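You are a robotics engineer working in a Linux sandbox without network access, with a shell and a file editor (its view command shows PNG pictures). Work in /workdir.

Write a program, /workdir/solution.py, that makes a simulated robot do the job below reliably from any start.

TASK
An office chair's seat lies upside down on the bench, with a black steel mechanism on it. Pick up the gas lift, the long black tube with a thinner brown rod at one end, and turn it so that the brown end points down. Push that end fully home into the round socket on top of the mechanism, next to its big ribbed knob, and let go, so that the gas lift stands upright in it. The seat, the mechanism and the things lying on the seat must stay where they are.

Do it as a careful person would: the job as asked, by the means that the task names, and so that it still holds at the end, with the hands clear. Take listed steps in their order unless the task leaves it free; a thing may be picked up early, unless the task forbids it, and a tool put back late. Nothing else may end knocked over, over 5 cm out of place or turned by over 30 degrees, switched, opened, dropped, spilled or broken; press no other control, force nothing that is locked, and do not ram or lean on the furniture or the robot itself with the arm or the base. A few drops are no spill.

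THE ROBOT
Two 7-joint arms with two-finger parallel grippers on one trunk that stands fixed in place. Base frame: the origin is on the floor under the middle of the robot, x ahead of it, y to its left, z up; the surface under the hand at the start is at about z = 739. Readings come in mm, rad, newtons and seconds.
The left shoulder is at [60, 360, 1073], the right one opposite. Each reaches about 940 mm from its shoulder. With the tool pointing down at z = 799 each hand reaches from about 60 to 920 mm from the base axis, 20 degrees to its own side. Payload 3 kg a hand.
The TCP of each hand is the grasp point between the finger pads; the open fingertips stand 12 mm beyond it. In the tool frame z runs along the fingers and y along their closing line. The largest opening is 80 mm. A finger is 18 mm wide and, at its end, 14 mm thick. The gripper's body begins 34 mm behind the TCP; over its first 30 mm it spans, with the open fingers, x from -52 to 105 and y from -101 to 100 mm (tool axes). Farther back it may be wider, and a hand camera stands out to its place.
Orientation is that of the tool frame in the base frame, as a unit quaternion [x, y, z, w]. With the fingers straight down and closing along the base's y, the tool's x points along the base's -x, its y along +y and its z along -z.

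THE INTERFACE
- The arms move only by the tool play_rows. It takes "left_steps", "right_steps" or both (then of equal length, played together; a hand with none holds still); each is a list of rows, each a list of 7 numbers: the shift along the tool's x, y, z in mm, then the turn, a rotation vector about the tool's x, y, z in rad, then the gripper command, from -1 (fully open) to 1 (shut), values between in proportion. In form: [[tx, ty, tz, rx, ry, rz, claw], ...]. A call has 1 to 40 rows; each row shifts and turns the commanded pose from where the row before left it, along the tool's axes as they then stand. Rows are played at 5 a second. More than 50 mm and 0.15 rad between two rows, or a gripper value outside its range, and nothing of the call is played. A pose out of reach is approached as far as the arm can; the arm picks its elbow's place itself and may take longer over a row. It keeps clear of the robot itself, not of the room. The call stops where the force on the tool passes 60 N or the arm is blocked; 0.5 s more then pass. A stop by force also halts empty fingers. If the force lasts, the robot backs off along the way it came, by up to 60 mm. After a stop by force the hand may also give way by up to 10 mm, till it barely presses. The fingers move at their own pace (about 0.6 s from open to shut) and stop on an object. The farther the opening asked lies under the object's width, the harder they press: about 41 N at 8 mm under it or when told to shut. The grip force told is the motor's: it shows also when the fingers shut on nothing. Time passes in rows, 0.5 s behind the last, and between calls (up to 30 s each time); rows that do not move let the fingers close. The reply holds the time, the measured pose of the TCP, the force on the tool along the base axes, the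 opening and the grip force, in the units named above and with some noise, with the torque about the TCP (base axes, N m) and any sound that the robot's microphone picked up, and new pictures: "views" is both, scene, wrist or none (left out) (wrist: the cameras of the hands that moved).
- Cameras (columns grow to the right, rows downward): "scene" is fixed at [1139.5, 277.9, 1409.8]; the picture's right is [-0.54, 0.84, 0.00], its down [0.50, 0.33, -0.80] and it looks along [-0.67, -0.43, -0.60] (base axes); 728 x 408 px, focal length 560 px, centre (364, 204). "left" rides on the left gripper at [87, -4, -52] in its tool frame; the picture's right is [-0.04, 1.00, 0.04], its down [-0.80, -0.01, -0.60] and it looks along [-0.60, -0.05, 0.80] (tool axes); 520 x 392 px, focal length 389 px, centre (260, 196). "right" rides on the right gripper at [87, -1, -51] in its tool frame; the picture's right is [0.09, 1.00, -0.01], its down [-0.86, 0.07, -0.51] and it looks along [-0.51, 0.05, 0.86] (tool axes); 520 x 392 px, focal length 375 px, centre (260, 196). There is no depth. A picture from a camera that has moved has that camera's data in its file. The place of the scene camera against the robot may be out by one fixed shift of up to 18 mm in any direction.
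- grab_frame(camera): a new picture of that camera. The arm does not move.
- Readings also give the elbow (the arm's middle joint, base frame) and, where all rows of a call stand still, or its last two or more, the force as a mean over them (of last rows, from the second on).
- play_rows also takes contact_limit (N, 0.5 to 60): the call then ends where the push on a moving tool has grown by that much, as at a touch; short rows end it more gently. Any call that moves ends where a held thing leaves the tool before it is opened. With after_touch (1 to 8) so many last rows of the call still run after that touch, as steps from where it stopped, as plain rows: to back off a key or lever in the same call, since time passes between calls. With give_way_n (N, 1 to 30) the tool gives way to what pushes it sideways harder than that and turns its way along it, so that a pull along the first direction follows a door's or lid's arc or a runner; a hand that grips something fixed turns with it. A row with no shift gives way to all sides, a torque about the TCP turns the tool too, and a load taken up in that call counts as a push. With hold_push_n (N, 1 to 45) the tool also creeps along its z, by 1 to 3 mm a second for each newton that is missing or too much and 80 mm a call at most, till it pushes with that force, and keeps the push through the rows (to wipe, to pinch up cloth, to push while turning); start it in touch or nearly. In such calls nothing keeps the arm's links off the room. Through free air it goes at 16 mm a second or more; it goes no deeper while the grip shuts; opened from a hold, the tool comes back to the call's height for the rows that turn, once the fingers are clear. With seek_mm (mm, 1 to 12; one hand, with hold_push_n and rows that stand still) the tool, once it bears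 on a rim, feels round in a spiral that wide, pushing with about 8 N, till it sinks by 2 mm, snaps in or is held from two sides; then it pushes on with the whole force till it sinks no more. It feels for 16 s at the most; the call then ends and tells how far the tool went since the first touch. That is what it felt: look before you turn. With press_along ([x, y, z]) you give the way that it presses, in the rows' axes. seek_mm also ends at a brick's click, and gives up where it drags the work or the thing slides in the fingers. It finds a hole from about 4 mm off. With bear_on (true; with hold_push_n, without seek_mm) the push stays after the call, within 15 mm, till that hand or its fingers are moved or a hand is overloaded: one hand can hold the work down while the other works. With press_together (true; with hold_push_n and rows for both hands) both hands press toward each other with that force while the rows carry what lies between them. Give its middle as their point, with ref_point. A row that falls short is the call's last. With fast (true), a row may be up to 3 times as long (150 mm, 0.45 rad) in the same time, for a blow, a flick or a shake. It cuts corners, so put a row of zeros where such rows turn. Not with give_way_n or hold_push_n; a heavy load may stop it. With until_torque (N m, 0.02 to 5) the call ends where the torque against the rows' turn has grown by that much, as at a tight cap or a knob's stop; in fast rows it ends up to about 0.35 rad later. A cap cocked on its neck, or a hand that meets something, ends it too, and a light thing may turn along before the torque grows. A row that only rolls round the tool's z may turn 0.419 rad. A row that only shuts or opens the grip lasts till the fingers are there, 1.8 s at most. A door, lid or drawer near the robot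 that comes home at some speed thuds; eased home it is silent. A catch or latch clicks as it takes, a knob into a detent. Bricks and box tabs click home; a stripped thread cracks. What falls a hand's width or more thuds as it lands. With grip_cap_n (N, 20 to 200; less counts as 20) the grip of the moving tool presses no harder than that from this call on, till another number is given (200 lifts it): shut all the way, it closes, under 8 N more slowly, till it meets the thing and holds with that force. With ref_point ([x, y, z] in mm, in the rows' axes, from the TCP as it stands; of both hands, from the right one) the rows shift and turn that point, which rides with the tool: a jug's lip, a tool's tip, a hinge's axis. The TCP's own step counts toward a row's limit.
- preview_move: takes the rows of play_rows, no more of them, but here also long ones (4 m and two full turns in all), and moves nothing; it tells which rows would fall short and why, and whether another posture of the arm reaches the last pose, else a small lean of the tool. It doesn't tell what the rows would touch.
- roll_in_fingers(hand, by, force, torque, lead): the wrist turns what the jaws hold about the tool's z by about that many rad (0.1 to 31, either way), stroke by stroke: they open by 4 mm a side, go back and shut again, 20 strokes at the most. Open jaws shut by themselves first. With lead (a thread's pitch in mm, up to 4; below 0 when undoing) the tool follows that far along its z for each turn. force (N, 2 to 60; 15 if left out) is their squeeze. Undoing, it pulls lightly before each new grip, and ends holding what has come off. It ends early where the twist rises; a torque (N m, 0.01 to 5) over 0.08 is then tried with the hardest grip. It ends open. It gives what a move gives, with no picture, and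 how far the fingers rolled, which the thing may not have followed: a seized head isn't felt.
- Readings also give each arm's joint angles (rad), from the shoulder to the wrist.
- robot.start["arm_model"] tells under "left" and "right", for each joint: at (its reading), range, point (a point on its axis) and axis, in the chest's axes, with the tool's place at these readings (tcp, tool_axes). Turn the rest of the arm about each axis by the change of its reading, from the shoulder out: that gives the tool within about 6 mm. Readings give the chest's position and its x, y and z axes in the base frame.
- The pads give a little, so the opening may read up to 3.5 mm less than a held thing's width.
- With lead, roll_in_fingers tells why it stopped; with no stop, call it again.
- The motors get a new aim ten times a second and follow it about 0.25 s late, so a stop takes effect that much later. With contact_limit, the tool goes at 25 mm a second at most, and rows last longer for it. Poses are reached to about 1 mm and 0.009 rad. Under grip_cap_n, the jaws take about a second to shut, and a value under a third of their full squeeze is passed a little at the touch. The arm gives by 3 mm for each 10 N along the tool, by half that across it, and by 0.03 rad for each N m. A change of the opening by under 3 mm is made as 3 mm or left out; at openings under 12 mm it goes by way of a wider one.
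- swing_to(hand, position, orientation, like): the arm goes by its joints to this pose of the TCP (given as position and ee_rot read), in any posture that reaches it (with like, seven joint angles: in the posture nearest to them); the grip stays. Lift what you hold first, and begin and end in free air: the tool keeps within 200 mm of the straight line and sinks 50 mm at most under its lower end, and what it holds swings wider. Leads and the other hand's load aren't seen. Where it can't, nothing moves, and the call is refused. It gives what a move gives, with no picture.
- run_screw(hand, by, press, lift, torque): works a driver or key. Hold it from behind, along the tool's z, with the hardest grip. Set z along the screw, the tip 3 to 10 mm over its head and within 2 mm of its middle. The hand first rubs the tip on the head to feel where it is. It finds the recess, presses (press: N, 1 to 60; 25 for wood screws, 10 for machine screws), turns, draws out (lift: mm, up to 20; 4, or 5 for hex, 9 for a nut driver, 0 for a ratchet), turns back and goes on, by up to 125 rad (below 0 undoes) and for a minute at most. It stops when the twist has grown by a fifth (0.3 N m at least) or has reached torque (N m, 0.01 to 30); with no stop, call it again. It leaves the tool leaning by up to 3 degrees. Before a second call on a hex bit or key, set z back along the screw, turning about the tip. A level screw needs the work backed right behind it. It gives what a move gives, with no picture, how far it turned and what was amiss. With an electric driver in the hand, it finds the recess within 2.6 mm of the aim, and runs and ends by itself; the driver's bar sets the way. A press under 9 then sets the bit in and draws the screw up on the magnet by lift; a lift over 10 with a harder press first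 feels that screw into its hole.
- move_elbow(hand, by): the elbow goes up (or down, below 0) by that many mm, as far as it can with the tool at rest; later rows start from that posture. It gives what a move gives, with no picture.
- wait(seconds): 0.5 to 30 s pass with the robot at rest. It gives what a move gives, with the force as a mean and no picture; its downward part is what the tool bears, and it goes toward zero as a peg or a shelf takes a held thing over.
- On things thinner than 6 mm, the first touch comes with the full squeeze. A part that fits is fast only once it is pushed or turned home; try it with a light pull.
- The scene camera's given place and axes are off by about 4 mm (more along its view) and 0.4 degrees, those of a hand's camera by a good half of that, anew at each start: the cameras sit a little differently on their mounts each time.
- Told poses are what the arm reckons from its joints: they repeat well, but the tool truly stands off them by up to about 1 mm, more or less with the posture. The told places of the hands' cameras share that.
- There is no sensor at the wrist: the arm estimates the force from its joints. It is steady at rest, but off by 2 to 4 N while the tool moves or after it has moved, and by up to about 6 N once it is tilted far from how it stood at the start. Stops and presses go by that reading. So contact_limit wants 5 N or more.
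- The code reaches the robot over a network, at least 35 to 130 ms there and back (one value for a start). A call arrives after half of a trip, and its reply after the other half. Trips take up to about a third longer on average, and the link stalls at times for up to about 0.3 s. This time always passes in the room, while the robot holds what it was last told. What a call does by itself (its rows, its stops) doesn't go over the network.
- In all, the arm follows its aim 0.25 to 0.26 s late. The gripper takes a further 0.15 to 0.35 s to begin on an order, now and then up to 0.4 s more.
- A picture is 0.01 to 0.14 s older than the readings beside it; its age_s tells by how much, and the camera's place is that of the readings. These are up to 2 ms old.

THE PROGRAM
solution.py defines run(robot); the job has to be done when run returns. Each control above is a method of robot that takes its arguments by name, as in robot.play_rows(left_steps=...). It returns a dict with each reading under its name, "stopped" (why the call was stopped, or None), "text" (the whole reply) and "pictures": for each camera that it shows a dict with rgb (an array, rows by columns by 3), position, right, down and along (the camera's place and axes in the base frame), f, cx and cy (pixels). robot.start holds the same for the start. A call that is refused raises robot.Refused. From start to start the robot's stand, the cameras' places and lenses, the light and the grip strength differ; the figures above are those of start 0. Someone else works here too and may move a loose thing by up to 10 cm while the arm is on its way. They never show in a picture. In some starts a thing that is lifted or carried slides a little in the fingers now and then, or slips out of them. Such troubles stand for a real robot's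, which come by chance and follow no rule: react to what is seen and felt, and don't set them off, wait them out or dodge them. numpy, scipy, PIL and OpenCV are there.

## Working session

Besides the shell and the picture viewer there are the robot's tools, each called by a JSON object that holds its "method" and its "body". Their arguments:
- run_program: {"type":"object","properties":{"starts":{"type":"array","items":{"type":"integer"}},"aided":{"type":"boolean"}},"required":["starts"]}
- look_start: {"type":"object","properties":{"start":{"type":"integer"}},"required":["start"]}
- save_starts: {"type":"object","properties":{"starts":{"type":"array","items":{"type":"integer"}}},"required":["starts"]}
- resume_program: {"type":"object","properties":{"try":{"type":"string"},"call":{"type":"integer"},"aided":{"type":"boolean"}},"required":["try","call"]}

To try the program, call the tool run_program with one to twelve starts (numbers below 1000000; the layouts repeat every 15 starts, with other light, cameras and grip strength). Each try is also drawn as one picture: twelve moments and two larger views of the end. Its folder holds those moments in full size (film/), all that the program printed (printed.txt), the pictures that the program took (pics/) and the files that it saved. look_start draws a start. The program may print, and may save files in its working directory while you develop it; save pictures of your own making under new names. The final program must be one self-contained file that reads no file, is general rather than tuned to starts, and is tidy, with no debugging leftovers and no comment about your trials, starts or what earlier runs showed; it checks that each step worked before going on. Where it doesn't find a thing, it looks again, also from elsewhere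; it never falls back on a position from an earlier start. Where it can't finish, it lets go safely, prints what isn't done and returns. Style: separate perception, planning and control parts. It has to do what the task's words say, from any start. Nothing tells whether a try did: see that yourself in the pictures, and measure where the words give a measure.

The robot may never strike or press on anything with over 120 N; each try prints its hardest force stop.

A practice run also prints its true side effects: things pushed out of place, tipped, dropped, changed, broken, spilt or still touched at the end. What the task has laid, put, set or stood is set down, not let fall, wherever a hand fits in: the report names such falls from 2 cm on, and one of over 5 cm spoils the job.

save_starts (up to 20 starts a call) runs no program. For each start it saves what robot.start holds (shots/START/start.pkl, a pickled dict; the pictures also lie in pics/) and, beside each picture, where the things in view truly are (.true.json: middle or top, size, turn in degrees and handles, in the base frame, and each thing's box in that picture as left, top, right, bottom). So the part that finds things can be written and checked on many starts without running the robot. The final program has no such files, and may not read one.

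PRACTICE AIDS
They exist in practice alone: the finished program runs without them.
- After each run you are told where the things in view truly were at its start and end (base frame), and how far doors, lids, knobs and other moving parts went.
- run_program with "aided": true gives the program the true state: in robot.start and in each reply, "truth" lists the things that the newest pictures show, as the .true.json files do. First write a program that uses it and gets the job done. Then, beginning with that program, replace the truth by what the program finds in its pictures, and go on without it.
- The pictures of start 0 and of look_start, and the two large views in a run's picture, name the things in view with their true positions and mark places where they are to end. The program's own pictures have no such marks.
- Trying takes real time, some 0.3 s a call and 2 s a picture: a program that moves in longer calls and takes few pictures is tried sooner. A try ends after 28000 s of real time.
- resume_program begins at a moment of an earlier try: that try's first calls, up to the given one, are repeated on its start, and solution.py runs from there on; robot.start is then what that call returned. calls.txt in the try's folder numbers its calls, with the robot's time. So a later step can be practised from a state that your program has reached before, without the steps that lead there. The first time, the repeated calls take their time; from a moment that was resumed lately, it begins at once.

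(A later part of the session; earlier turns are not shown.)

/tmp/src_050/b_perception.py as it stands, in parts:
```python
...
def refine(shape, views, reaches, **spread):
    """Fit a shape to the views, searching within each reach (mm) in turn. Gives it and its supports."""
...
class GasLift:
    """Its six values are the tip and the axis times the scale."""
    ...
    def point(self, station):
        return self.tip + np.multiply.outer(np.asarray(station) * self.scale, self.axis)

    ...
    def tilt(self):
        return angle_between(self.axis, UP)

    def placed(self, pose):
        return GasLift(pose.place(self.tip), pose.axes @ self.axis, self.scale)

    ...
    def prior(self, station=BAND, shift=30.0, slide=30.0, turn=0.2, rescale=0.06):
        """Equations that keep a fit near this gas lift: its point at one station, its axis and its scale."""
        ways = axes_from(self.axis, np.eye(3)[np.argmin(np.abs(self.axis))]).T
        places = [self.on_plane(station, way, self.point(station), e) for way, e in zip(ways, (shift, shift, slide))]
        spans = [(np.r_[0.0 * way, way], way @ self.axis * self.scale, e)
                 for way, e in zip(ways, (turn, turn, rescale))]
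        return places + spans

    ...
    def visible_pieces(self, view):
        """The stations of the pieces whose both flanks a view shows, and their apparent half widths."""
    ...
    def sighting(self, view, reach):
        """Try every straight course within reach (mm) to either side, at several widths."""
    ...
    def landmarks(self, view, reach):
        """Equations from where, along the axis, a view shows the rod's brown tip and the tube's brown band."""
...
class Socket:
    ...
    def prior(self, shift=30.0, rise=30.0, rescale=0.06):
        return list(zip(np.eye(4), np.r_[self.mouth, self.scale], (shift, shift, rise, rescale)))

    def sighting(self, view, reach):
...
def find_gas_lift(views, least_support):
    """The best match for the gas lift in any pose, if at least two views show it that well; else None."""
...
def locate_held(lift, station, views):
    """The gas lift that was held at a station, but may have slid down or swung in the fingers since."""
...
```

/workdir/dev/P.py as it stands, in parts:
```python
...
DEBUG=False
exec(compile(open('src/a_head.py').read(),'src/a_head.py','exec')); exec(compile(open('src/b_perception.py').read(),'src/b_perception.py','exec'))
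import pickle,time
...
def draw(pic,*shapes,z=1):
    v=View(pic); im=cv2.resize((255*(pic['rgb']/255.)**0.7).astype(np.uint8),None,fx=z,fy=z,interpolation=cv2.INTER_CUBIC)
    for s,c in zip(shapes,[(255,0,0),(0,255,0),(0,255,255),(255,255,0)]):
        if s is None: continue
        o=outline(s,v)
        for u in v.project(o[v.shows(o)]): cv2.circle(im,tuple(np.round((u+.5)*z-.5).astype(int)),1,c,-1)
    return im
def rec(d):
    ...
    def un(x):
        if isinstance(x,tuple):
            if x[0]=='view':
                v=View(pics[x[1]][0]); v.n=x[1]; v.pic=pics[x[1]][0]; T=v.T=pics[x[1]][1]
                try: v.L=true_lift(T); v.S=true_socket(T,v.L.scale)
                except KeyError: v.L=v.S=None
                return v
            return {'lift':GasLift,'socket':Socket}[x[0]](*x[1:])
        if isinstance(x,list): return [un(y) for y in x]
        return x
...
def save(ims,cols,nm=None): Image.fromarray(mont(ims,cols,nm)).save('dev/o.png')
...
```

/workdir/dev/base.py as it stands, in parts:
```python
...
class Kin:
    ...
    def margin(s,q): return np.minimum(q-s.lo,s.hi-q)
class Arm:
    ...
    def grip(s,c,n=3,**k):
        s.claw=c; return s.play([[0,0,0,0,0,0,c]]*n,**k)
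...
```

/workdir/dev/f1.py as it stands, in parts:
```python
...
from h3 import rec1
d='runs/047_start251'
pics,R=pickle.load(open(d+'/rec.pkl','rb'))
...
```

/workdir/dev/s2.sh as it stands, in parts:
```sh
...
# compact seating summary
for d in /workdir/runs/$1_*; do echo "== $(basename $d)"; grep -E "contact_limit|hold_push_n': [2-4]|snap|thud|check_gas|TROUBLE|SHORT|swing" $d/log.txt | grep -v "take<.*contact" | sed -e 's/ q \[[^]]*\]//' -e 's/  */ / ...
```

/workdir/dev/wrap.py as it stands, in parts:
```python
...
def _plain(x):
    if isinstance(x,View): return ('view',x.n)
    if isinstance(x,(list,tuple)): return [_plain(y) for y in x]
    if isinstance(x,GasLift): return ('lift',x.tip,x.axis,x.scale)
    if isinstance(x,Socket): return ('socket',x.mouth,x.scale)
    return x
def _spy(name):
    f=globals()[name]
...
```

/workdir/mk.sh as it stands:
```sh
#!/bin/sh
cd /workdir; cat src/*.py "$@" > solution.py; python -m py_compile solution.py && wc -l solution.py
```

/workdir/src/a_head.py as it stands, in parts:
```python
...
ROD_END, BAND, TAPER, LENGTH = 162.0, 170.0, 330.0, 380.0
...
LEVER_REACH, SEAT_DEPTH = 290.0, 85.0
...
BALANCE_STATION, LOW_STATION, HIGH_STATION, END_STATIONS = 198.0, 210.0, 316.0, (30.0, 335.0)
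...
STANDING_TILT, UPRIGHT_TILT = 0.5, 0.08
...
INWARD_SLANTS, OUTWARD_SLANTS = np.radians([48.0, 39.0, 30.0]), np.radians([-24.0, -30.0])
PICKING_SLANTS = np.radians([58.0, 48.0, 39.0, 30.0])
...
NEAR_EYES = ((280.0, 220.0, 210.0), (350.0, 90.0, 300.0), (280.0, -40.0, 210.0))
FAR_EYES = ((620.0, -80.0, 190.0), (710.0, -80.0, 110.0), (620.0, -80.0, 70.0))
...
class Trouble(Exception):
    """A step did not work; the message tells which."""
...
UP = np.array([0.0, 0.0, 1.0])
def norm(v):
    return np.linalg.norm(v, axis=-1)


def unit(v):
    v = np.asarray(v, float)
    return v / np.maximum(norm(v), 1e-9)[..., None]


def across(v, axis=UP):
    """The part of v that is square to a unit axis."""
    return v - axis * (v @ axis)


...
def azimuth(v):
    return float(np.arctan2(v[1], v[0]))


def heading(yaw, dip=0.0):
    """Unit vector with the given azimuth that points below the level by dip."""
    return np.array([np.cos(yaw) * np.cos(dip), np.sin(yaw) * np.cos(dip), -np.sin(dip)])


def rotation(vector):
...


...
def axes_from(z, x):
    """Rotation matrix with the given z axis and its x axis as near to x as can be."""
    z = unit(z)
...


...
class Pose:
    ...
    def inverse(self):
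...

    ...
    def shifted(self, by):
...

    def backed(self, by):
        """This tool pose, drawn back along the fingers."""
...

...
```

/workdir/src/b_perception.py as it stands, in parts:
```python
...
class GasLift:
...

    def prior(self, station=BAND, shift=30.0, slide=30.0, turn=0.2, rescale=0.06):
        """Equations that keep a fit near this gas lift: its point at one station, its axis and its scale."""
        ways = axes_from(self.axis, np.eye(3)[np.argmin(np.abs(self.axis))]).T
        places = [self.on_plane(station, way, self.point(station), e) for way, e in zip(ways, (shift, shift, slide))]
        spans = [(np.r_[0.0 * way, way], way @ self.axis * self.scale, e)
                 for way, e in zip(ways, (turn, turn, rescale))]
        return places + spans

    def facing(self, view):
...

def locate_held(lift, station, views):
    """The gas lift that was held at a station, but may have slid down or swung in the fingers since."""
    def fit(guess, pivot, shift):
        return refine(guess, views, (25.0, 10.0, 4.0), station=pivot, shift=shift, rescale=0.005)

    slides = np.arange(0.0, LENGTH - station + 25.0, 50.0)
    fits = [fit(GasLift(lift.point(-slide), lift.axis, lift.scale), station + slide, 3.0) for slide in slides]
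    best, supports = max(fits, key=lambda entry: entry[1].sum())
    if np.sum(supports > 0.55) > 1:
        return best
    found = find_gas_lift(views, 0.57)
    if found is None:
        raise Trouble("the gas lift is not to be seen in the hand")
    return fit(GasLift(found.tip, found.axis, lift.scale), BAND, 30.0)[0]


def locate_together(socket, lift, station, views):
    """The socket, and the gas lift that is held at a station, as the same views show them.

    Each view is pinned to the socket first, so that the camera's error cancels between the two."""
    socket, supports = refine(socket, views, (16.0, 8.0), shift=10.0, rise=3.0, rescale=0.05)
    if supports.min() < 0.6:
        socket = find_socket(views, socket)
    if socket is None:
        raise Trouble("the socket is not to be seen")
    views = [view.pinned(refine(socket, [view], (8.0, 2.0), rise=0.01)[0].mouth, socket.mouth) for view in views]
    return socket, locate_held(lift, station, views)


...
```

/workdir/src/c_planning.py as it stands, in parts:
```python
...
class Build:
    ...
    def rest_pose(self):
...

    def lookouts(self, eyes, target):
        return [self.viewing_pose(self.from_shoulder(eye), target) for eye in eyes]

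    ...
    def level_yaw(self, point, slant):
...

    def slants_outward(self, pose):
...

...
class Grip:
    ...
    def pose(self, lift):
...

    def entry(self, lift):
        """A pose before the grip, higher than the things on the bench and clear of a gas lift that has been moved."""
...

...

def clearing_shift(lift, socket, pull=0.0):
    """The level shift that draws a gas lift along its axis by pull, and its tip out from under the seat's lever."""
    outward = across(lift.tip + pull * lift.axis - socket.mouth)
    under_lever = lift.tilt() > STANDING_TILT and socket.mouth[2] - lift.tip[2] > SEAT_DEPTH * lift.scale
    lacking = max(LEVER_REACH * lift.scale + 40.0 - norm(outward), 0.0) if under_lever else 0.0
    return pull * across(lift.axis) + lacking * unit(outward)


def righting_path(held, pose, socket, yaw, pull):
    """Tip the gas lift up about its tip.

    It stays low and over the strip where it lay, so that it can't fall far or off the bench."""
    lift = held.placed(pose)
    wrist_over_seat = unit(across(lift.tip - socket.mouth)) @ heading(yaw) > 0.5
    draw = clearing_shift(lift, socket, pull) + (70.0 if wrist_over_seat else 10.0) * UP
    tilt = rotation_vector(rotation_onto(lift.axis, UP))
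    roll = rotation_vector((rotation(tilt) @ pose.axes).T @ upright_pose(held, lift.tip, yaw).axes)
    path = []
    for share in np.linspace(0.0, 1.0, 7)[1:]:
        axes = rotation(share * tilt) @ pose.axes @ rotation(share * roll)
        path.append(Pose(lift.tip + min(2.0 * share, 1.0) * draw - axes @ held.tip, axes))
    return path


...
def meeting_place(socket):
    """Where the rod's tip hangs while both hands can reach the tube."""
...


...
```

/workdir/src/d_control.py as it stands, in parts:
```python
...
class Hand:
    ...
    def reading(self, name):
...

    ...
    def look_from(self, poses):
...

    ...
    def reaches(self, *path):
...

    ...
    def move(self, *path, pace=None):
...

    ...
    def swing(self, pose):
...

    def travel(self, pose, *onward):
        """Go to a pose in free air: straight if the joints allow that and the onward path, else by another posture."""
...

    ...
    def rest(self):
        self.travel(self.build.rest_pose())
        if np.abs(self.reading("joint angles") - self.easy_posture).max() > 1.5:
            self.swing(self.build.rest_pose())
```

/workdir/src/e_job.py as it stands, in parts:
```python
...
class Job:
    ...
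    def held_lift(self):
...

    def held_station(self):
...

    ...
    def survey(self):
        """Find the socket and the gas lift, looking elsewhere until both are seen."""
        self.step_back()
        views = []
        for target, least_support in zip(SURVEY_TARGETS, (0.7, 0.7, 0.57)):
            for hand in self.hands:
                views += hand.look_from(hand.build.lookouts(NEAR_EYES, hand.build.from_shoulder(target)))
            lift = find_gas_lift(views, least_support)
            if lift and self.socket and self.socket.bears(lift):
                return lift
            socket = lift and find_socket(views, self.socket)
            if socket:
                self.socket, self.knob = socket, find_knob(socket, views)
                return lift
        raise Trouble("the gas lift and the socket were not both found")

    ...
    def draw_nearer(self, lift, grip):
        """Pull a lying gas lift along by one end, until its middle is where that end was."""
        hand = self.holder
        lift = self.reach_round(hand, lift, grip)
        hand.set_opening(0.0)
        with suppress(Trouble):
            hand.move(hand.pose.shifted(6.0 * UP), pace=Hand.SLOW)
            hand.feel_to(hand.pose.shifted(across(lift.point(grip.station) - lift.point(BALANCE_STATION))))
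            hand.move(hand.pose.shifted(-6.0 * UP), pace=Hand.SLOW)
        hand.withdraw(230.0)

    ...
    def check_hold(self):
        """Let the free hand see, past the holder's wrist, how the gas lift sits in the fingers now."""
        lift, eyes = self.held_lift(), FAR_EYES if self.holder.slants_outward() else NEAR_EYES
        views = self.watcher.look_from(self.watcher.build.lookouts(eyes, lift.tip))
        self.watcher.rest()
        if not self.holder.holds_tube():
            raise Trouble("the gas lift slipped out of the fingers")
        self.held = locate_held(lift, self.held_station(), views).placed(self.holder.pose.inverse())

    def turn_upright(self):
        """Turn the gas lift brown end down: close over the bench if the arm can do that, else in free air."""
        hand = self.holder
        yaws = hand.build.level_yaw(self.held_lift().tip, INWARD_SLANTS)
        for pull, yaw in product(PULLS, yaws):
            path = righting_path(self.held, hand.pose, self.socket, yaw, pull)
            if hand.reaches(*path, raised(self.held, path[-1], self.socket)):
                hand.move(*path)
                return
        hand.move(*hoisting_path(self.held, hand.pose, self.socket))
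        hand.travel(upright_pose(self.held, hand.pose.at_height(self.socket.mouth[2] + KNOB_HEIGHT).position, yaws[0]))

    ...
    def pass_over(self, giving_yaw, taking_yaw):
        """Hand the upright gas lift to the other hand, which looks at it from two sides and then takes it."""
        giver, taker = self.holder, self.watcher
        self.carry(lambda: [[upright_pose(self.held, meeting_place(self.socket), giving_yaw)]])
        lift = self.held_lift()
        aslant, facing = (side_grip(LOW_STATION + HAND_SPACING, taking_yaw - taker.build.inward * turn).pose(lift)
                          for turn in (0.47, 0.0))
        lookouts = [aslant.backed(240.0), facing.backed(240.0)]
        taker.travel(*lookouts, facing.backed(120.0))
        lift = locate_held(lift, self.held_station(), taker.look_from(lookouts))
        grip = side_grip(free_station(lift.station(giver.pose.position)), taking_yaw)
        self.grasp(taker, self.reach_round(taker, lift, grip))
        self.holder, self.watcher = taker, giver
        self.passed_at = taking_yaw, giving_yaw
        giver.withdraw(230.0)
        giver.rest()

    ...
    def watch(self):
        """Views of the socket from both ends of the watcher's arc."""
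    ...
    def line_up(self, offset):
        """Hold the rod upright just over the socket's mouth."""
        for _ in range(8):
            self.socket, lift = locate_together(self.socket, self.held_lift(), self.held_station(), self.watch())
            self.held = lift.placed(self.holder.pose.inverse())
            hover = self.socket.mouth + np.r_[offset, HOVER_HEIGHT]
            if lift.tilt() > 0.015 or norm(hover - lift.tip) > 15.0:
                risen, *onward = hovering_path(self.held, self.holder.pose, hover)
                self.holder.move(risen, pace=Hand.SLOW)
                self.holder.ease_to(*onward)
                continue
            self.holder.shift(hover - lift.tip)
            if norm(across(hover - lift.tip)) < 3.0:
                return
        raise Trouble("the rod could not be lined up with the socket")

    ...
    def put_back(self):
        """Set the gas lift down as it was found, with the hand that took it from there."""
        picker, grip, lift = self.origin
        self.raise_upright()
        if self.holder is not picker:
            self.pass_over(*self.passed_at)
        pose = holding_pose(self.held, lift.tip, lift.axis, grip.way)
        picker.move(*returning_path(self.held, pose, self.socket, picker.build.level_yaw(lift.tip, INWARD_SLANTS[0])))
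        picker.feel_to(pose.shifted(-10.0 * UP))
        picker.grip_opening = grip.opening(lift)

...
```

```bash
cd /workdir && F="sed -e s/{'contact_limit':.8.0}/C/ -e s/.q.\[[^]]*\]// -e s/.F.\[[^]]*\]// -e s/_gas_lift// -e s/play_//"; grep -E "locate_held|follow|check_gas|preview watch|watch<line|lower_into_socket play_ . \{|push_home play" runs/052_start15/log.txt | $F | tr -s ' ' | cut -c1-175; echo; grep -E "follow|locate_held|preview (pass|ins|choose)|grasp" runs/052_start34/log.txt | $F | tr -s ' ' | cut -c1-175
```

```text
 >> follow lift [ 778.48 -291.79 744.77] ax [ 0.02 -0.11 57.3 ] k 1.035 err tip [ 1.48 -1.79 5.27] s260 [ 1.58 -2.3 -1.46] k 0.976
 >> follow lift [ 778.87 -291.47 744.77] ax [ 0.02 -0.11 57.3 ] k 1.035 err tip [ 1.87 -1.47 5.27] s260 [ 1.96 -1.99 -1.46] k 0.976
 >> follow lift [ 779.1 -291.28 744.77] ax [-0.04 -0.16 57.3 ] k 1.035 err tip [ 2.1 -1.28 5.27] s260 [ 1.91 -2.03 -1.46] k 0.976
 >> locate_held lift [ 779.36 -297.12 891.28] ax [-0.2 1.4 57.28] k 1.070 err tip [ 3.86 -8.12 -2.22] s260 [ 1.44 -1.29 0.02] k 1.008
53 preview watch<line_up left hand would fall short: row 5, 6, 7, 8, 9, 10, 11 (row 5: the arm is stretched; short by 22.0 mm and 0.087 rad; no clear posture reaches the last 
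54 preview watch<line_up left hand would fall short: row 6, 7, 8, 9, 10, 11 (row 6: the arm is stretched; short by 40.0 mm and 0.175 rad; no clear posture reaches the last pos
55 preview watch<line_up left hand would fall short: row 6, 7, 8, 9, 10 (row 6: the arm is stretched; short by 23.0 mm and 0.122 rad; no clear posture reaches the last pose fr
56 preview watch<line_up left hand would fall short: row 6, 7, 8 (row 6: the arm is stretched; short by 12.0 mm and 0.052 rad; no clear posture reaches the last pose from here
57 preview watch<line_up left hand would fall short: row 6, 7 (row 6: the arm is stretched; short by 35.0 mm and 0.175 rad; no clear posture reaches the last pose from here)
58 preview watch<line_up left hand would fall short: row 7, 8 (row 7: the arm is stretched; short by 9.0 mm and 0.035 rad; no clear posture reaches the last pose from here; it
60 t 89.7 watch<line_up l [ 669.6 215.3 1128.4] w 80.0 
62 t 91.9 watch<line_up l [ 781.1 256.7 1128.5] w 80.0 
 >> locate_held lift [781.03 65.85 935.29] ax [ 1.39 -0.3 57.28] k 1.070 err tip [ 1.02 -2.14 -0.24] s260 [ 2.05 -0.71 2.05] k 1.008
65 t 94.5 line_up<lower_into_socket r C [ 786.8 64.5 1156.6] w 52.4 
67 t 96.6 watch<line_up l [ 670. 216.1 1129. ] w 80.0 
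 >> locate_held lift [786.63 64.32 929.06] ax [ 0.24 0.06 57.3 ] k 1.069 err tip [ 1.63 -1.17 1.56] s260 [2.79 0.57 3.65] k 1.008
72 t 103.2 lower_into_socket r C [ 787. 65.1 1093.3] w 52.4 
73 t 104.8 settle<push_home r [ 787. 65. 1093.3] w 80.0 
74 t 106.4 settle<push_home r [ 786.8 64.9 1090.4] w 80.0 
77 t 112.3 push_home r {'hold_push_n': 25.0} [ 787.2 65.1 1091.8] w 52.3 snap 
78 t 114.9 push_home r {'hold_push_n': 8.0} [ 787.2 65.1 1091.8] w 52.3 
 >> check lift [789.48 59.35 875.48] ax [-0.83 2.23 57.25] k 1.063 err tip [ 4.48 -5.65 8.98] s260 [0.46 5.12 9.36] k 1.002

 >> follow lift [ 859.21 -167.72 744.23] ax [ 0.13 -0.35 57.3 ] k 1.050 err tip [-1.79 0.28 3.73] s260 [-1.16 -1.41 -2.01] k 0.979
 >> follow lift [ 859.03 -168.68 744.66] ax [ 0.17 -0.23 57.3 ] k 1.050 err tip [-1.97 -0.68 4.16] s260 [-1.17 -1.75 -1.53] k 0.980
 >> follow lift [ 857.9 -167.17 744.01] ax [ 0.27 -0.24 57.3 ] k 1.052 err tip [-3.1 0.83 3.51] s260 [-1.82 -0.32 -1.64] k 0.982
33 t 44.3 grasp_low<pick r C [ 858.4 -166.2 965.6] w 80.1 
34 t 45.9 grasp<grasp_low r [ 858.3 -166.1 965.9] w 52.8 
 >> locate_held lift [ 880.57 -218.58 865.9 ] ax [-4.23 12.92 55.66] k 1.108 err tip [ 17.58 -52.08 -31.61] s260 [ -0.82 14.32 -30.55] k 1.033
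 >> locate_held lift [ 853.14 -129.27 929.28] ax [ 1.91 -6.38 56.91] k 1.116 err tip [ 6.1 -13.11 -9.91] s260 [-1.46 17.66 7.27] k 1.041
62 preview insertion_slant<bring_to_socket right hand would fall short: row 4, 5 (row 4: the arm is stretched; short by 25.0 mm and 0.07 rad; another posture of the arm reache
63 preview insertion_slant<bring_to_socket right hand would fall short: row 4, 5, 6 (row 4: the arm is stretched; short by 35.0 mm and 0.087 rad; another posture of the arm re
 >> locate_held lift [581.27 5.15 905.16] ax [ 6.51 -2.31 56.88] k 1.123 err tip [-3.81 3.18 -0.04] s260 [-2.18 2.9 13.05] k 1.047
 >> follow lift [581.01 1.46 905.89] ax [ 7. -2.09 56.83] k 1.119 err tip [-4.08 -0.51 0.69] s260 [-0.1 0.36 12.5 ] k 1.044
 >> follow None
82 preview insertion_slant<bring_to_socket right hand would fall short: row 3, 4 (row 3: the arm is stretched; short by 13.0 mm and 0.0 rad; another posture of the arm reaches
83 preview insertion_slant<bring_to_socket right hand would fall short: row 3, 4 (row 3: the arm is stretched; short by 14.0 mm and 0.0 rad; another posture of the arm reaches
 >> locate_held lift [581.67 5.41 904.17] ax [ 6.37 -2.42 56.89] k 1.123 err tip [-3.91 1.94 -0. ] s260 [-1.55 2.54 13.07] k 1.047
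 >> follow lift [581.28 1.91 905.09] ax [ 6.7 -2.18 56.87] k 1.118 err tip [-3.81 -1.56 0.87] s260 [-1.37 0.26 12.64] k 1.043
 >> follow None
102 preview insertion_slant<bring_to_socket right hand would fall short: row 3, 4 (row 3: the arm is stretched; short by 12.0 mm and 0.0 rad; another posture of the arm reache
103 preview insertion_slant<bring_to_socket right hand would fall short: row 3, 4 (row 3: the arm is stretched; short by 14.0 mm and 0.0 rad; another posture of the arm reache
 >> locate_held lift [581.6 3.48 903.22] ax [ 6.2 -1.68 56.94] k 1.122 err tip [-3.97 0.01 -0.95] s260 [-2.51 4.35 12.05] k 1.046
 >> follow lift [580.94 0.78 904.67] ax [ 6.74 -1.7 56.88] k 1.117 err tip [-4.63 -2.69 0.5 ] s260 [-0.59 1.61 11.97] k 1.042
 >> follow None
122 preview insertion_slant<bring_to_socket right hand would fall short: row 3, 4 (row 3: the arm is stretched; short by 12.0 mm and 0.0 rad; another posture of the arm reache
123 preview insertion_slant<bring_to_socket right hand would fall short: row 3, 4 (row 3: the arm is stretched; short by 14.0 mm and 0.0 rad; another posture of the arm reache
 >> locate_held lift [581.54 0.27 904.41] ax [ 6.41 -1.34 56.92] k 1.122 err tip [-4.03 -2.2 0.25] s260 [-1.5 3.87 13.2 ] k 1.046
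 >> follow lift [581.02 -0.62 904.57] ax [ 7.01 -1.58 56.85] k 1.119 err tip [-4.55 -3.09 0.4 ] s260 [ 0.92 1.8 12.31] k 1.044
 >> follow lift [579.28 -1.22 904.84] ax [ 7.2 -1.56 56.82] k 1.117 err tip [-6.3 -3.69 0.67] s260 [ 0.09 1.33 11.83] k 1.042
 >> follow lift [578.85 -6.08 906.47] ax [ 6.92 -1.26 56.87] k 1.111 err tip [-6.73 -8.55 2.3 ] s260 [-1.96 -2.01 12.02] k 1.036
141 t 177.0 grasp<pass_over l [ 615.2 -12. 1195.8] w 52.8 
145 preview pass_over<bring_to_socket right hand would fall short: row 5, 6, 7, 8, 9 (row 5: joint 5, 6 at its end (1 is at the shoulder); short by 37.0 mm and 0.349 rad; anot
 >> locate_held lift [796.17 127.64 910.06] ax [ 0.94 -1.56 57.27] k 1.077 err tip [-3.84 0.17 3.52] s260 [-2.1 -0.3 4.62] k 1.004
 >> locate_held lift [801. 196.87 934.37] ax [-0.43 -0.57 57.3 ] k 1.077 err tip [ 1. 5.37 -0.13] s260 [-1.08 1.15 1.08] k 1.004
 >> locate_held lift [797.27 190.7 929.29] ax [-0.1 -0.2 57.3] k 1.078 err tip [0.27 2.7 0.79] s260 [-0.23 1.73 2.19] k 1.005
183 t 237.5 grasp<settle l [ 797.7 186.1 1096.2] w 53.2 
```

```bash
cd /workdir && sed -i "s#^d='runs/047_start251'#d=sys.argv[1]#; s#^cv2.imwrite.*#cv2.imwrite('/tmp/f1.png',np.hstack([ims[int(i)] for i in sys.argv[2:]]))#" dev/f1.py && python dev/f1.py runs/052_start34 0 1 2 | head -8
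```

```text
2 sup [0.79] marks 2 band shown True [258. 272.] off 6.5 allowed 17.0 pieces 22 True
3 sup [0.87] marks 1 band shown True [253. 354.] off 0.2 allowed 14.9 pieces 16 True
4 sup [0.85] marks 0 band shown False [249. 445.] off 3.9 allowed 13.5 pieces 13 True
8 sup [0.71] marks 2 band shown True [240. 211.] off 15.5 allowed 17.0 pieces 18 True
9 sup [0.54] marks 1 band shown True [247. 294.] off 5.8 allowed 14.8 pieces 19 False
11 sup [0.66] marks 2 band shown True [241. 211.] off 14.1 allowed 17.0 pieces 18 True
12 sup [0.53] marks 1 band shown True [246. 292.] off 5.8 allowed 14.8 pieces 18 False
14 sup [0.72] marks 2 band shown True [241. 211.] off 12.2 allowed 17.0 pieces 18 True
```

```bash
cd /workdir && cat > dev/f3.py <<'EOF'
import sys; sys.path.insert(0,'dev')
from P import *
R=rec(sys.argv[1]); ims=[]
for i in map(int,sys.argv[2:]):
    n,a,r=R[i]; V=a[-1] if isinstance(a[-1],list) else [a[-1]]
    r=r[1] if isinstance(r,list) else r
    print(i,n,'sup fit',[round(r.sighting(v,4.).support,2) for v in V] if r else None,'sup truth',[round(v.L.sighting(v,6.).support,2) for v in V if v.L],'pieces',[len(v.L.visible_pieces(v)[0]) for v in V if v.L])
    for v in V:
        im=draw(v.pic,r or a[0]); ims.append(np.ascontiguousarray(im[::-1,::-1]) if v.pose.axes[2,1]>0 else im)
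save(ims,3)
EOF
python dev/f3.py runs/052_start34 5 7 9
```

```text
5 locate_held sup fit [0.66, 0.57, 0.62] sup truth [0.69, 0.68, 0.71] pieces [19, 18, 18]
7 locate_held sup fit [0.81, 0.72] sup truth [0.82, 0.73] pieces [18, 18]
9 follow_gas_lift sup fit None sup truth [0.58] pieces [18]
```

View /workdir/dev/o.png

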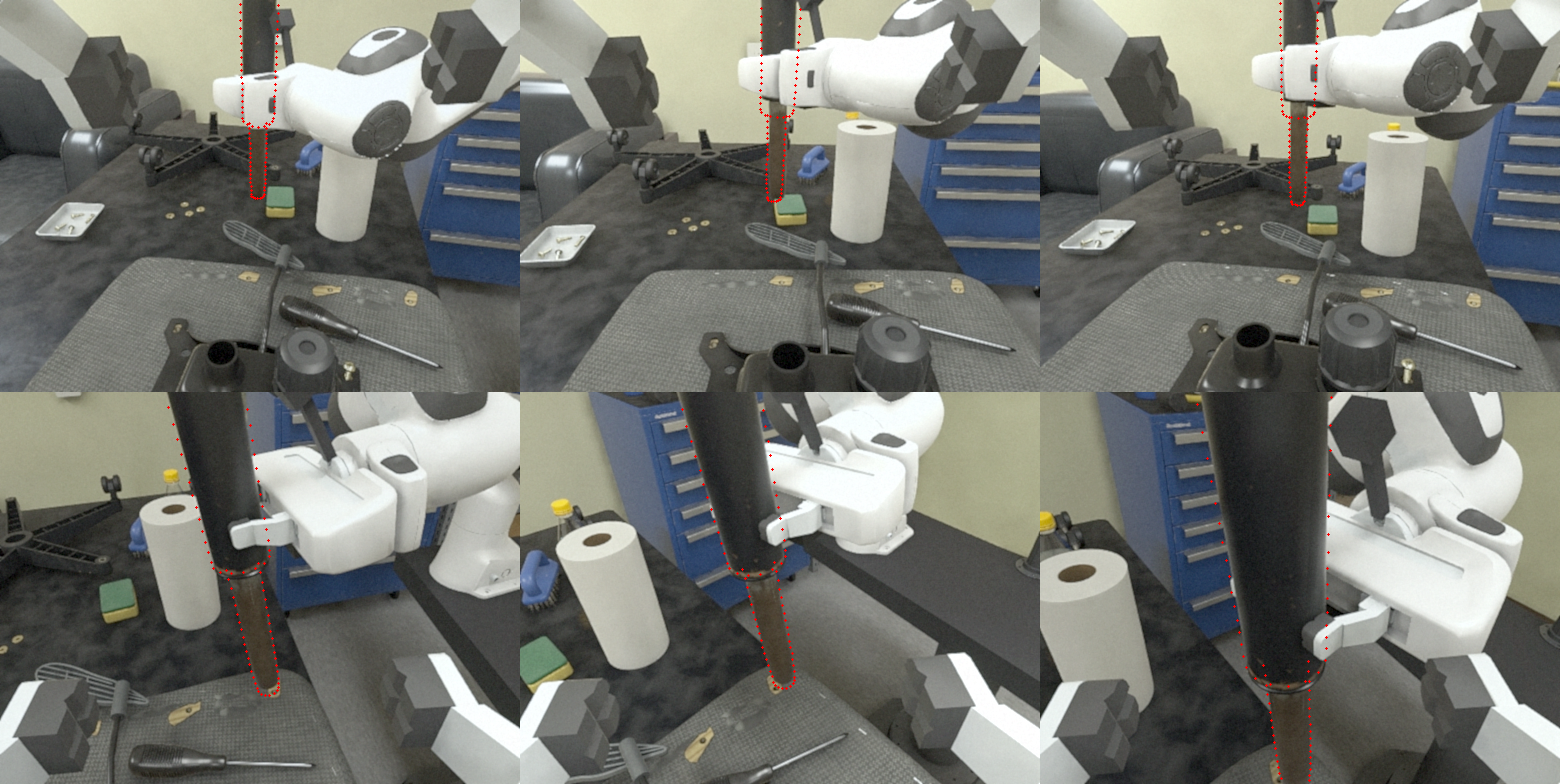

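```bash
cd /workdir && python - <<'EOF'
def sub(f,a,b):
    s=open(f).read(); assert s.count(a)==1,(f,a,s.count(a)); open(f,'w').write(s.replace(a,b))
A,P,C,D,E=('src/'+n+'.py' for n in('a_head','b_perception','c_planning','d_control','e_job'))
sub(P,'''    def prior(self, station=BAND, shift=30.0, slide=30.0, turn=0.2, rescale=0.06):
        """Equations that keep a fit near this gas lift: its point at one station, its axis and its scale."""
''','''    def prior(self, station=BAND, shift=30.0, slide=30.0, turn=0.2, rescale=0.06, hinge=(0.0, 0.0, 0.0)):
        """Equations that keep a fit near this gas lift's point at a station, axis and scale, and square to a hinge."""
''')
sub(P,'        return places + spans\n','        return places + spans + [(np.r_[0.0, 0.0, 0.0, hinge], 0.0, 0.015)]\n')
s=open(P).read(); i=s.index('def locate_held('); j=s.index('    socket, supports = refine(socket, views, (16.0, 8.0), shift=10.0')
s=s[:i]+'''def locate_held(held, tool, views):
    """The gas lift that a tool holds, which may have slid down or swung between the pads since it was last seen."""
    def fit(guess, pivot, shift):
        found, supports = refine(GasLift(guess.tip, guess.axis, held.scale), views, (25.0, 10.0, 4.0),
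                                 station=pivot, shift=shift, rescale=0.005, hinge=tool.axes[:, 1])
        return GasLift(found.tip, found.axis, held.scale), supports

    lift, station = held.placed(tool), held.station(np.zeros(3))
    slides = np.arange(0.0, LENGTH - station + 25.0, 50.0)
    fits = [fit(GasLift(lift.point(-slide), lift.axis), station + slide, 3.0) for slide in slides]
    best, supports = max(fits, key=lambda entry: entry[1].sum())
    if np.sum(supports > 0.55) > 1:
        return best
    elsewhere = find_gas_lift(views, 0.57)
    if elsewhere is None:
        raise Trouble("the gas lift is not to be seen in the hand")
    return fit(elsewhere, BAND, 30.0)[0]


def locate_together(socket, held, tool, views):
    """The socket, and the gas lift that a tool holds, as the same views show them.

    Each view is pinned to the socket first, so that the camera's error cancels between the two."""
'''+s[j:]
open(P,'w').write(s)
sub(P,'return socket, locate_held(lift, station, views)','return socket, locate_held(held, tool, views)')
sub(E,'''        lift, eyes = self.held_lift(), FAR_EYES if self.holder.slants_outward() else NEAR_EYES
        views = self.watcher.look_from(self.watcher.build.lookouts(eyes, lift.tip))
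''','''        eyes = FAR_EYES if self.holder.slants_outward() else NEAR_EYES
        views = self.watcher.look_from(self.watcher.build.lookouts(eyes, self.held_lift().tip))
''')
sub(E,'locate_held(lift, self.held_station(), views)','locate_held(self.held, self.holder.pose, views)')
sub(E,'locate_held(lift, self.held_station(), taker.look_from(lookouts))','locate_held(self.held, giver.pose, taker.look_from(lookouts))')
sub(E,'locate_together(self.socket, self.held_lift(), self.held_station(), self.watch())','locate_together(self.socket, self.held, self.holder.pose, self.watch())')
sub('dev/wrap.py',"    if isinstance(x,Socket): return ('socket',x.mouth,x.scale)\n","    if isinstance(x,Socket): return ('socket',x.mouth,x.scale)\n    if isinstance(x,Pose): return ('pose',x.position,x.axes)\n")
sub('dev/P.py',"{'lift':GasLift,'socket':Socket}","{'lift':GasLift,'socket':Socket,'pose':Pose}")
EOF
./mk.sh dev/wrap.py; cat > dev/f4.py <<'EOF'
import sys; sys.path.insert(0,'dev')
from P import *
for d,i,yaw in(('052_start34',5,13.5-58),('052_start15',5,5.6-58),('052_start15',7,6.5),('052_start15',9,6.5)):
    n,(lift,st,V),old=rec('runs/'+d)[i]
    tool=Pose(lift.point(st),axes_from(across(heading(np.radians(yaw)),lift.axis),lift.axis))
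    for dz in (0,60,150) if i==5 else (0,):
        held=lift.placed(tool.inverse())
        r=locate_held(GasLift(held.point(dz),held.axis,held.scale),tool,V); L=V[0].L
        print(d,n,dz,'tip',r.tip-L.tip,'260',r.point(260)-L.point(260),[round(r.sighting(v,4.).support,2) for v in V],[len(r.landmarks(v,14.)) for v in V])
EOF
python dev/f4.py
```

```text
1442 solution.py
052_start34 locate_held 0 tip [ 4.59 -2.92 -4.8 ] 260 [ 0.32  2.41 -3.92] [0.69, 0.66, 0.71] [1, 1, 1]
052_start34 locate_held 60 tip [ 3.01  0.32 -2.88] 260 [ 0.31  3.22 -1.94] [0.7, 0.67, 0.71] [1, 1, 1]
052_start34 locate_held 150 tip [ 3.2  -0.12 -3.24] 260 [ 0.32  3.17 -2.31] [0.7, 0.67, 0.71] [1, 1, 1]
052_start15 locate_held 0 tip [ 3.55 -2.74 -1.97] 260 [ 1.45 -1.47  0.35] [0.75, 0.76, 0.81] [1, 1, 2]
052_start15 locate_held 60 tip [ 3.28 -1.66 -1.1 ] 260 [ 1.41 -1.35  1.21] [0.75, 0.76, 0.81] [1, 1, 2]
052_start15 locate_held 150 tip [ 3.29 -1.64 -1.19] 260 [ 1.52 -1.43  1.13] [0.75, 0.76, 0.82] [1, 1, 2]
052_start15 locate_held 0 tip [ 1.14 -1.36 -0.65] 260 [2.25 1.46 1.67] [0.92, 0.81] [1, 1]
052_start15 locate_held 0 tip [ 1.92 -1.32  1.58] 260 [2.53 0.5  3.88] [0.83, 0.91] [2, 2]
```

```bash
cd /workdir && python - <<'EOF'
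def sub(f,a,b):
    s=open(f).read(); assert s.count(a)==1,(f,a,s.count(a)); open(f,'w').write(s.replace(a,b))
A,P,C,D,E=('src/'+n+'.py' for n in('a_head','b_perception','c_planning','d_control','e_job'))
sub(C,'''    def lookouts(self, eyes, target):
''','''    def halfway_home(self, pose):
        """A pose on the way to rest at which the fingers still slant to the same side."""
        turn = rotation(-azimuth(pose.position - self.shoulder) * UP)
        return Pose((pose.position + self.rest_pose().position) / 2.0, turn @ pose.axes)

    def lookouts(self, eyes, target):
''')
s=open(C).read(); i=s.index('def clearing_shift('); j=s.index('def righting_path(')
s=s[:i]+'''def beyond_lever(point, socket, scale, margin):
    """The level shift that takes a point out of the lever's reach by a margin."""
    outward = across(point - socket.mouth)
    return max(LEVER_REACH * scale + margin - norm(outward), 0.0) * unit(outward)


def drawing_shift(lift, station, socket):
    """The level shift that draws a lying gas lift along by one end, with the hand's body clear of the lever."""
    pull = 90.0 * unit(across(lift.point(station) - lift.point(BALANCE_STATION)))
    return pull + beyond_lever(lift.point(station) + pull, socket, lift.scale, 120.0)


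def clearing_shift(lift, socket, pull=0.0):
    """The level shift that draws a gas lift along its axis by pull, and its tip out from under the seat's lever."""
    under_lever = lift.tilt() > STANDING_TILT and socket.mouth[2] - lift.tip[2] > SEAT_DEPTH * lift.scale
    return pull * across(lift.axis) + under_lever * beyond_lever(lift.tip + pull * lift.axis, socket, lift.scale, 40.0)


'''+s[j:]
open(C,'w').write(s)
sub(D,'''        self.travel(self.build.rest_pose())
        if np.abs(self.reading("joint angles") - self.easy_posture).max() > 1.5:
            self.swing(self.build.rest_pose())
''','''        goal, halfway = self.build.rest_pose(), self.build.halfway_home(self.pose)
        path = next((path for path in ([goal], [halfway, goal]) if self.reaches(*path)), None)
        if path:
            self.move(*path)
        if not path or np.abs(self.reading("joint angles") - self.easy_posture).max() > 1.5:
            self.swing(goal)
''')
sub(E,'"""Pull a lying gas lift along by one end, until its middle is where that end was."""','"""Pull a lying gas lift some way along by one end."""')
sub(E,'hand.pose.shifted(across(lift.point(grip.station) - lift.point(BALANCE_STATION)))','hand.pose.shifted(drawing_shift(lift, grip.station, self.socket))')
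EOF
./mk.sh dev/wrap.py; awk 'length>120{print FILENAME": "FNR": "length}' src/*.py
```

```text
1460 solution.py
```

{"method": "resume_program", "body": {"try": "048_start279", "call": 138, "aided": true}}

```text
start 279: the program ran to its end; ended at 700 s after 393 calls; force stops 1, the hardest at 87 N; side effects: driver on the floor; washer was pushed out of place; driver was pushed out of place; picture: runs/053_start279/film.png
truly, at the start (base frame, mm): tilt housing middle [685.0, 135.0, 864.0], turned to -0.0 degrees (shut 0.0, open 10.0); gas lift outer tube middle [726.0, -226.0, 1040.0], slid to -0.0 (shut 0.0, open 106.0); gas lift middle [726.0, -226.0, 847.0], turned -90.0 degrees; tilt tension knob middle [639.0, 138.0, 920.0], turned to 0.0 degrees (shut 0.0, open 720.0); mug middle [567.0, -387.0, 802.0], turned -173.0 degrees; seat height lever middle [716.0, -88.0, 879.0], turned to -0.0 degrees (shut 0.0, open 9.0); machine screw middle [583.0, 86.0, 842.0], turned -93.0 degrees; machine screw middle [684.0, 224.0, 836.0], turned 77.0 degrees; chair tilt mechanism middle [707.0, 134.0, 852.0], turned -93.0 degrees; long cross-head screwdriver middle [569.0, 26.0, 845.0], turned -17.0 degrees; sponge middle [782.0, -483.0, 769.0]; chair seat middle [701.0, 134.0, 797.0], turned -93.0 degrees
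truly, at the end (base frame, mm): tilt housing middle [686.0, 130.0, 864.0], turned to -0.0 degrees (shut 0.0, open 10.0); gas lift outer tube middle [733.0, 126.0, 1167.0], slid to -0.0 (shut 0.0, open 106.0); gas lift middle [733.0, 126.0, 974.0], turned -114.0 degrees; tilt tension knob middle [640.0, 134.0, 920.0], turned to 0.0 degrees (shut 0.0, open 720.0); seat height lever middle [709.0, -94.0, 879.0], turned to -0.0 degrees (shut 0.0, open 9.0); machine screw middle [684.0, 224.0, 836.0], turned 77.0 degrees; chair tilt mechanism middle [707.0, 128.0, 852.0], turned -95.0 degrees; machine screw middle [583.0, 86.0, 842.0], turned -93.0 degrees; chair seat middle [701.0, 133.0, 797.0], turned -93.0 degrees
truly, parts that move: tilt housing turns from 0 (shut) to 10 (open) degrees: -0 at the start, -0 to -0 on the way, -0 at the end; gas lift outer tube slides from 0 (shut) to 106 (open) mm: -0 at the start, -0 to -0 on the way, -0 at the end; tilt tension knob turns from 0 (shut) to 720 (open) degrees: 0 at the start, 0 to 0 on the way, 0 at the end; seat height lever turns from 0 (shut) to 9 (open) degrees: -0 at the start, -0 to -0 on the way, -0 at the end; castor wheel turns from 0 (shut) to 360 (open) degrees: 0 at the start, 0 to 0 on the way, 0 at the end; castor wheel turns from 0 (shut) to 360 (open) degrees: 0 at the start, 0 to 0 on the way, 0 at the end; castor wheel turns from 0 (shut) to 360 (open) degrees: 0 at the start, 0 to 0 on the way, 0 at the end
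Setback: the gas lift lay too far away and had to be drawn nearer.
Setback: the gas lift lay too far away and had to be drawn nearer.
Setback: the gas lift slipped out of the fingers.
Setback: a free move was stopped in row 25 (right hand): the arm was blocked (forearm on something outside); the commanded pose is now the measured one.
Setback: the arm fell short of its goal.
Setback: the gas lift slipped out of the fingers.
Setback: the gas lift slipped out of the fingers.
Done: the gas lift stands in the socket, pushed home.
```

```bash
cd /workdir && n=$(grep -n "drawn nearer" runs/053_start279/log.txt | tail -1 | cut -d: -f1); tail -n +$n runs/053_start279/log.txt | grep -E "find_gas|locate_held|TROUBLE|grasp|turn_up|raise_upright play|carry|swing|thud|renew" | grep -vE "check_hold.*play|preview" | sed -e "s/{'contact_limit': 8.0}/C/" -e 's/_gas_lift//; s/play_//; s/ t [0-9.]*//; s/ s260.*//; s/stopped in row \([0-9]*\).*/STOP\1/; s/ F \[[^]]*\]//' | tr -s ' ' | cut -c1-135 | head -40
```

```text
!! TROUBLE the gas lift lay too far away and had to be drawn nearer
 >> find lift [ 639.21 -299.22 773.62] ax [ 55.23 -15.26 -0.01] k 1.126 err tip [-8.69 1.53 -3.38]
129 grasp<pick r [ 851.4 -355.1 775.2] w 52.7 q [ 2.69 -1.43 -2.21 0.87 -0.84 1.11 -2.67] 
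133 turn_upright<raise_upright r [ 793.5 -338.2 947.7] w 0.0 q [ 2.2 -1.02 -2.19 1.81 -1.25 -0.02 -2.42] STOP9
!! TROUBLE the gas lift slipped out of the fingers
 >> find lift [ 653.02 -258.55 775.98] ax [ 53.56 -20.36 -0.3 ] k 1.130 err tip [-10.42 3.3 -1.02]
174 grasp<pick r [ 862.8 -334.5 776.1] w 52.7 q [ 0.16 1.29 -0.35 0.8 0.58 1.05 -3. ] 
177 turn_upright<raise_upright r [ 675.3 -265.1 1030.6] w 52.7 q [-1.12 1.33 1.16 1.85 -2.07 -0.53 -2.53] STOP25
!! TROUBLE a free move was STOP25
181 raise_upright r [ 674.9 -263.9 1036.1] w 52.7 q [-1.13 1.38 1.21 1.84 -2.15 -0.5 -2.53] 
182 raise_upright r C [ 675.6 -264.4 1117.8] w 52.7 q [-1.15 1.2 1.28 1.85 -2.09 -0.52 -2.39] 
 >> locate_held lift [ 687.31 -246.52 900.97] ax [-3.4 -4.48 57.02] k 1.074 err tip [-0.13 2.06 -1.98]
197 carry<pass_over r C [ 625.4 -93.3 1120.2] w 52.7 q [-0.81 1.27 1.45 1.61 -2.81 -0.57 -1.67] SHORT
 >> locate_held lift [625.82 -95.24 907.51] ax [-0.07 0.36 57.3 ] k 1.074 err tip [-0.18 -0.24 3.01]
214 grasp<pass_over l [ 625.6 -96.5 1188.2] w 52.2 q [-0.19 0.41 0.79 1.76 1.61 0.96 0.98] 
!! TROUBLE the arm fell short of its goal
220 clear_empty_hands swing r [ 699.4 -162.4 1074.9] w 73.1 q [-0.89 0.81 1.14 1.83 -2.19 -0.19 -1.11] stopped (left hand): the force o
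221 clear_empty_hands l [ 645.4 -91.5 1197.1] w 80.0 q [-0.19 0.44 0.79 1.72 1.65 0.94 0.8 ] thud 
223 clear_empty_hands l [ 639.5 141.2 1270.9] w 80.0 q [-0.57 0.1 0.63 1.91 1.59 1.48 1. ] thud 
225 clear_empty_hands l [ 429.3 359.7 1254.5] w 80.0 q [-0.62 -0.66 0.43 2.15 0.25 1.6 -0.27] thud, thud, thud, thud 
 >> find lift [671.61 -24.05 854.59] ax [-52.89 22.03 0.34] k 1.066 err tip [-0.81 0.02 -2.41]
248 choose_grip<pick swing r [ 429.2 -359.9 1253.1] w 73.6 q [ 0.42 -0.61 -0.29 2.16 -0.17 1.58 0.18] 
259 grasp<pick l [473.2 57.2 855.5] w 52.4 q [-1.34 -0.64 2.05 2.29 0.63 0.71 -0.12] 
262 turn_upright<raise_upright l [480.6 54.5 950.2] w 0.0 q [-1.54 -0.42 2.01 2.09 0.66 1.23 -0.24] STOP6
!! TROUBLE the gas lift slipped out of the fingers
271 clear_empty_hands swing l [ 429.9 359.9 1253.1] w 69.7 q [-0.29 -0.59 0.21 2.16 0.11 1.57 -0.12] 
 >> find lift [667.41 -31.44 853.46] ax [-53.66 20.07 0.72] k 1.071 err tip [ 0.85 0.71 -3.54]
304 grasp<pick l [468.6 42.3 855.9] w 52.7 q [-0.09 0.43 0.77 2.25 -0.7 0.77 0.85] 
307 turn_upright<raise_upright l [477.8 40.3 953.3] w 0.0 q [-0.49 0.43 1.11 2.11 -0.1 1.05 0.38] STOP6
!! TROUBLE the gas lift slipped out of the fingers
 >> find lift [657.08 -21.78 854.22] ax [-54.31 18.27 0.5 ] k 1.070 err tip [ 0.48 0.42 -2.78]
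348 grasp<pick l [455.6 46.6 855.5] w 52.7 q [-1.14 -0.92 1.86 2.25 0.95 0.93 -0.22] 
351 turn_upright<raise_upright l [ 655.2 -17.9 1149.5] w 52.7 q [-1.93 -0.43 2.16 1.93 2.11 1.41 0.98] 
 >> locate_held lift [657.21 -17.19 939.28] ax [-0.22 -0.26 57.3 ] k 1.074 err tip [ 0.72 -1.69 1.77]
364 carry<bring_to_socket l C [ 731.3 125.4 1158.6] w 52.7 q [-2.1 -0.48 2.08 1.91 2.15 1.43 1.03] 
 >> locate_held lift [734.71 130.34 944.61] ax [-0.43 -0.76 57.29] k 1.074 err tip [2.22 1.84 0.1 ]
 >> locate_held lift [732.94 126.26 939.59] ax [ 0.21 0.26 57.3 ] k 1.074 err tip [ 1.43 -0.25 1.08]
383 grasp<settle l [ 733.1 125.5 1102. ] w 52.7 q [-2.17 -0.57 2.15 1.93 2.23 1.5 0.96] 
```

View /workdir/runs/053_start279/film.png

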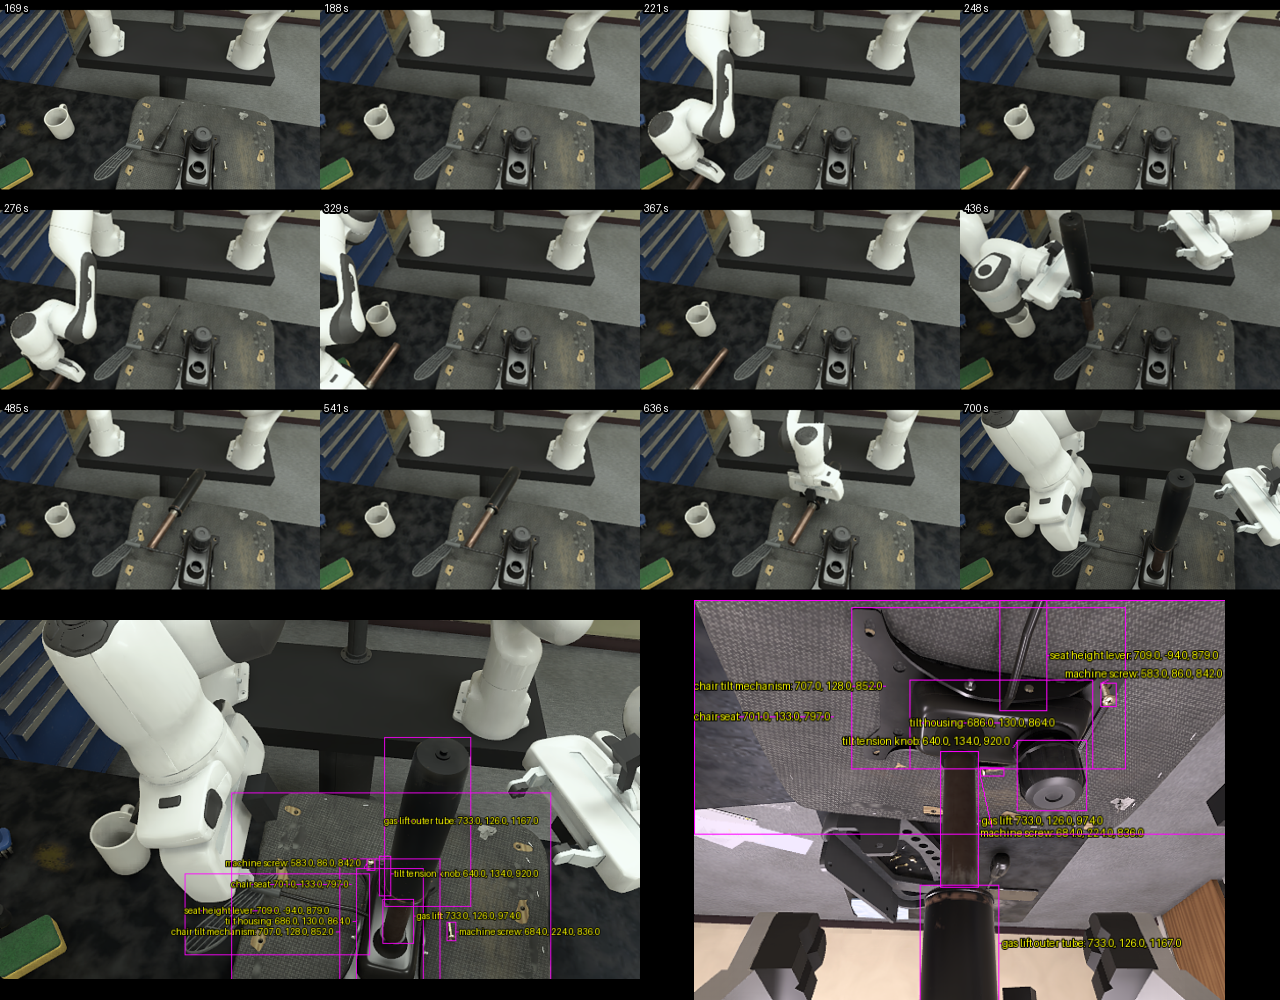

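```bash
cd /workdir && python - <<'EOF'
def sub(f,a,b):
    s=open(f).read(); assert s.count(a)==1,(f,a,s.count(a)); open(f,'w').write(s.replace(a,b))
A,P,C,D,E=('src/'+n+'.py' for n in('a_head','b_perception','c_planning','d_control','e_job'))
sub(C,'''def righting_path(held, pose, socket, yaw, pull):
''','''def righting_yaws(build, lift):
    """Ways for the fingers to point once a lying gas lift is upright, on the side that the wrist can roll to."""
    lies_outward = lift.axis @ heading(build.level_yaw(lift.tip, OUTWARD_SLANTS[0])) > 0.3
    return build.level_yaw(lift.tip, -PICKING_SLANTS if lies_outward else INWARD_SLANTS)


def righting_path(held, pose, socket, yaw, pull):
''')
sub(E,'yaws = hand.build.level_yaw(self.held_lift().tip, INWARD_SLANTS)','yaws = righting_yaws(hand.build, self.held_lift())')
sub(E,'picker.build.level_yaw(lift.tip, INWARD_SLANTS[0])','righting_yaws(picker.build, lift)[0]')
sub(E,'''meeting_place(self.socket), giving_yaw)]])
''','''meeting_place(self.socket), giving_yaw)]])
        if not giver.reaches(giver.pose.backed(120.0)):
            raise Trouble("the giving hand would not get clear of the gas lift")
''')
EOF
./mk.sh dev/wrap.py; cp -r src /tmp/src_054
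```

```text
1468 solution.py
```

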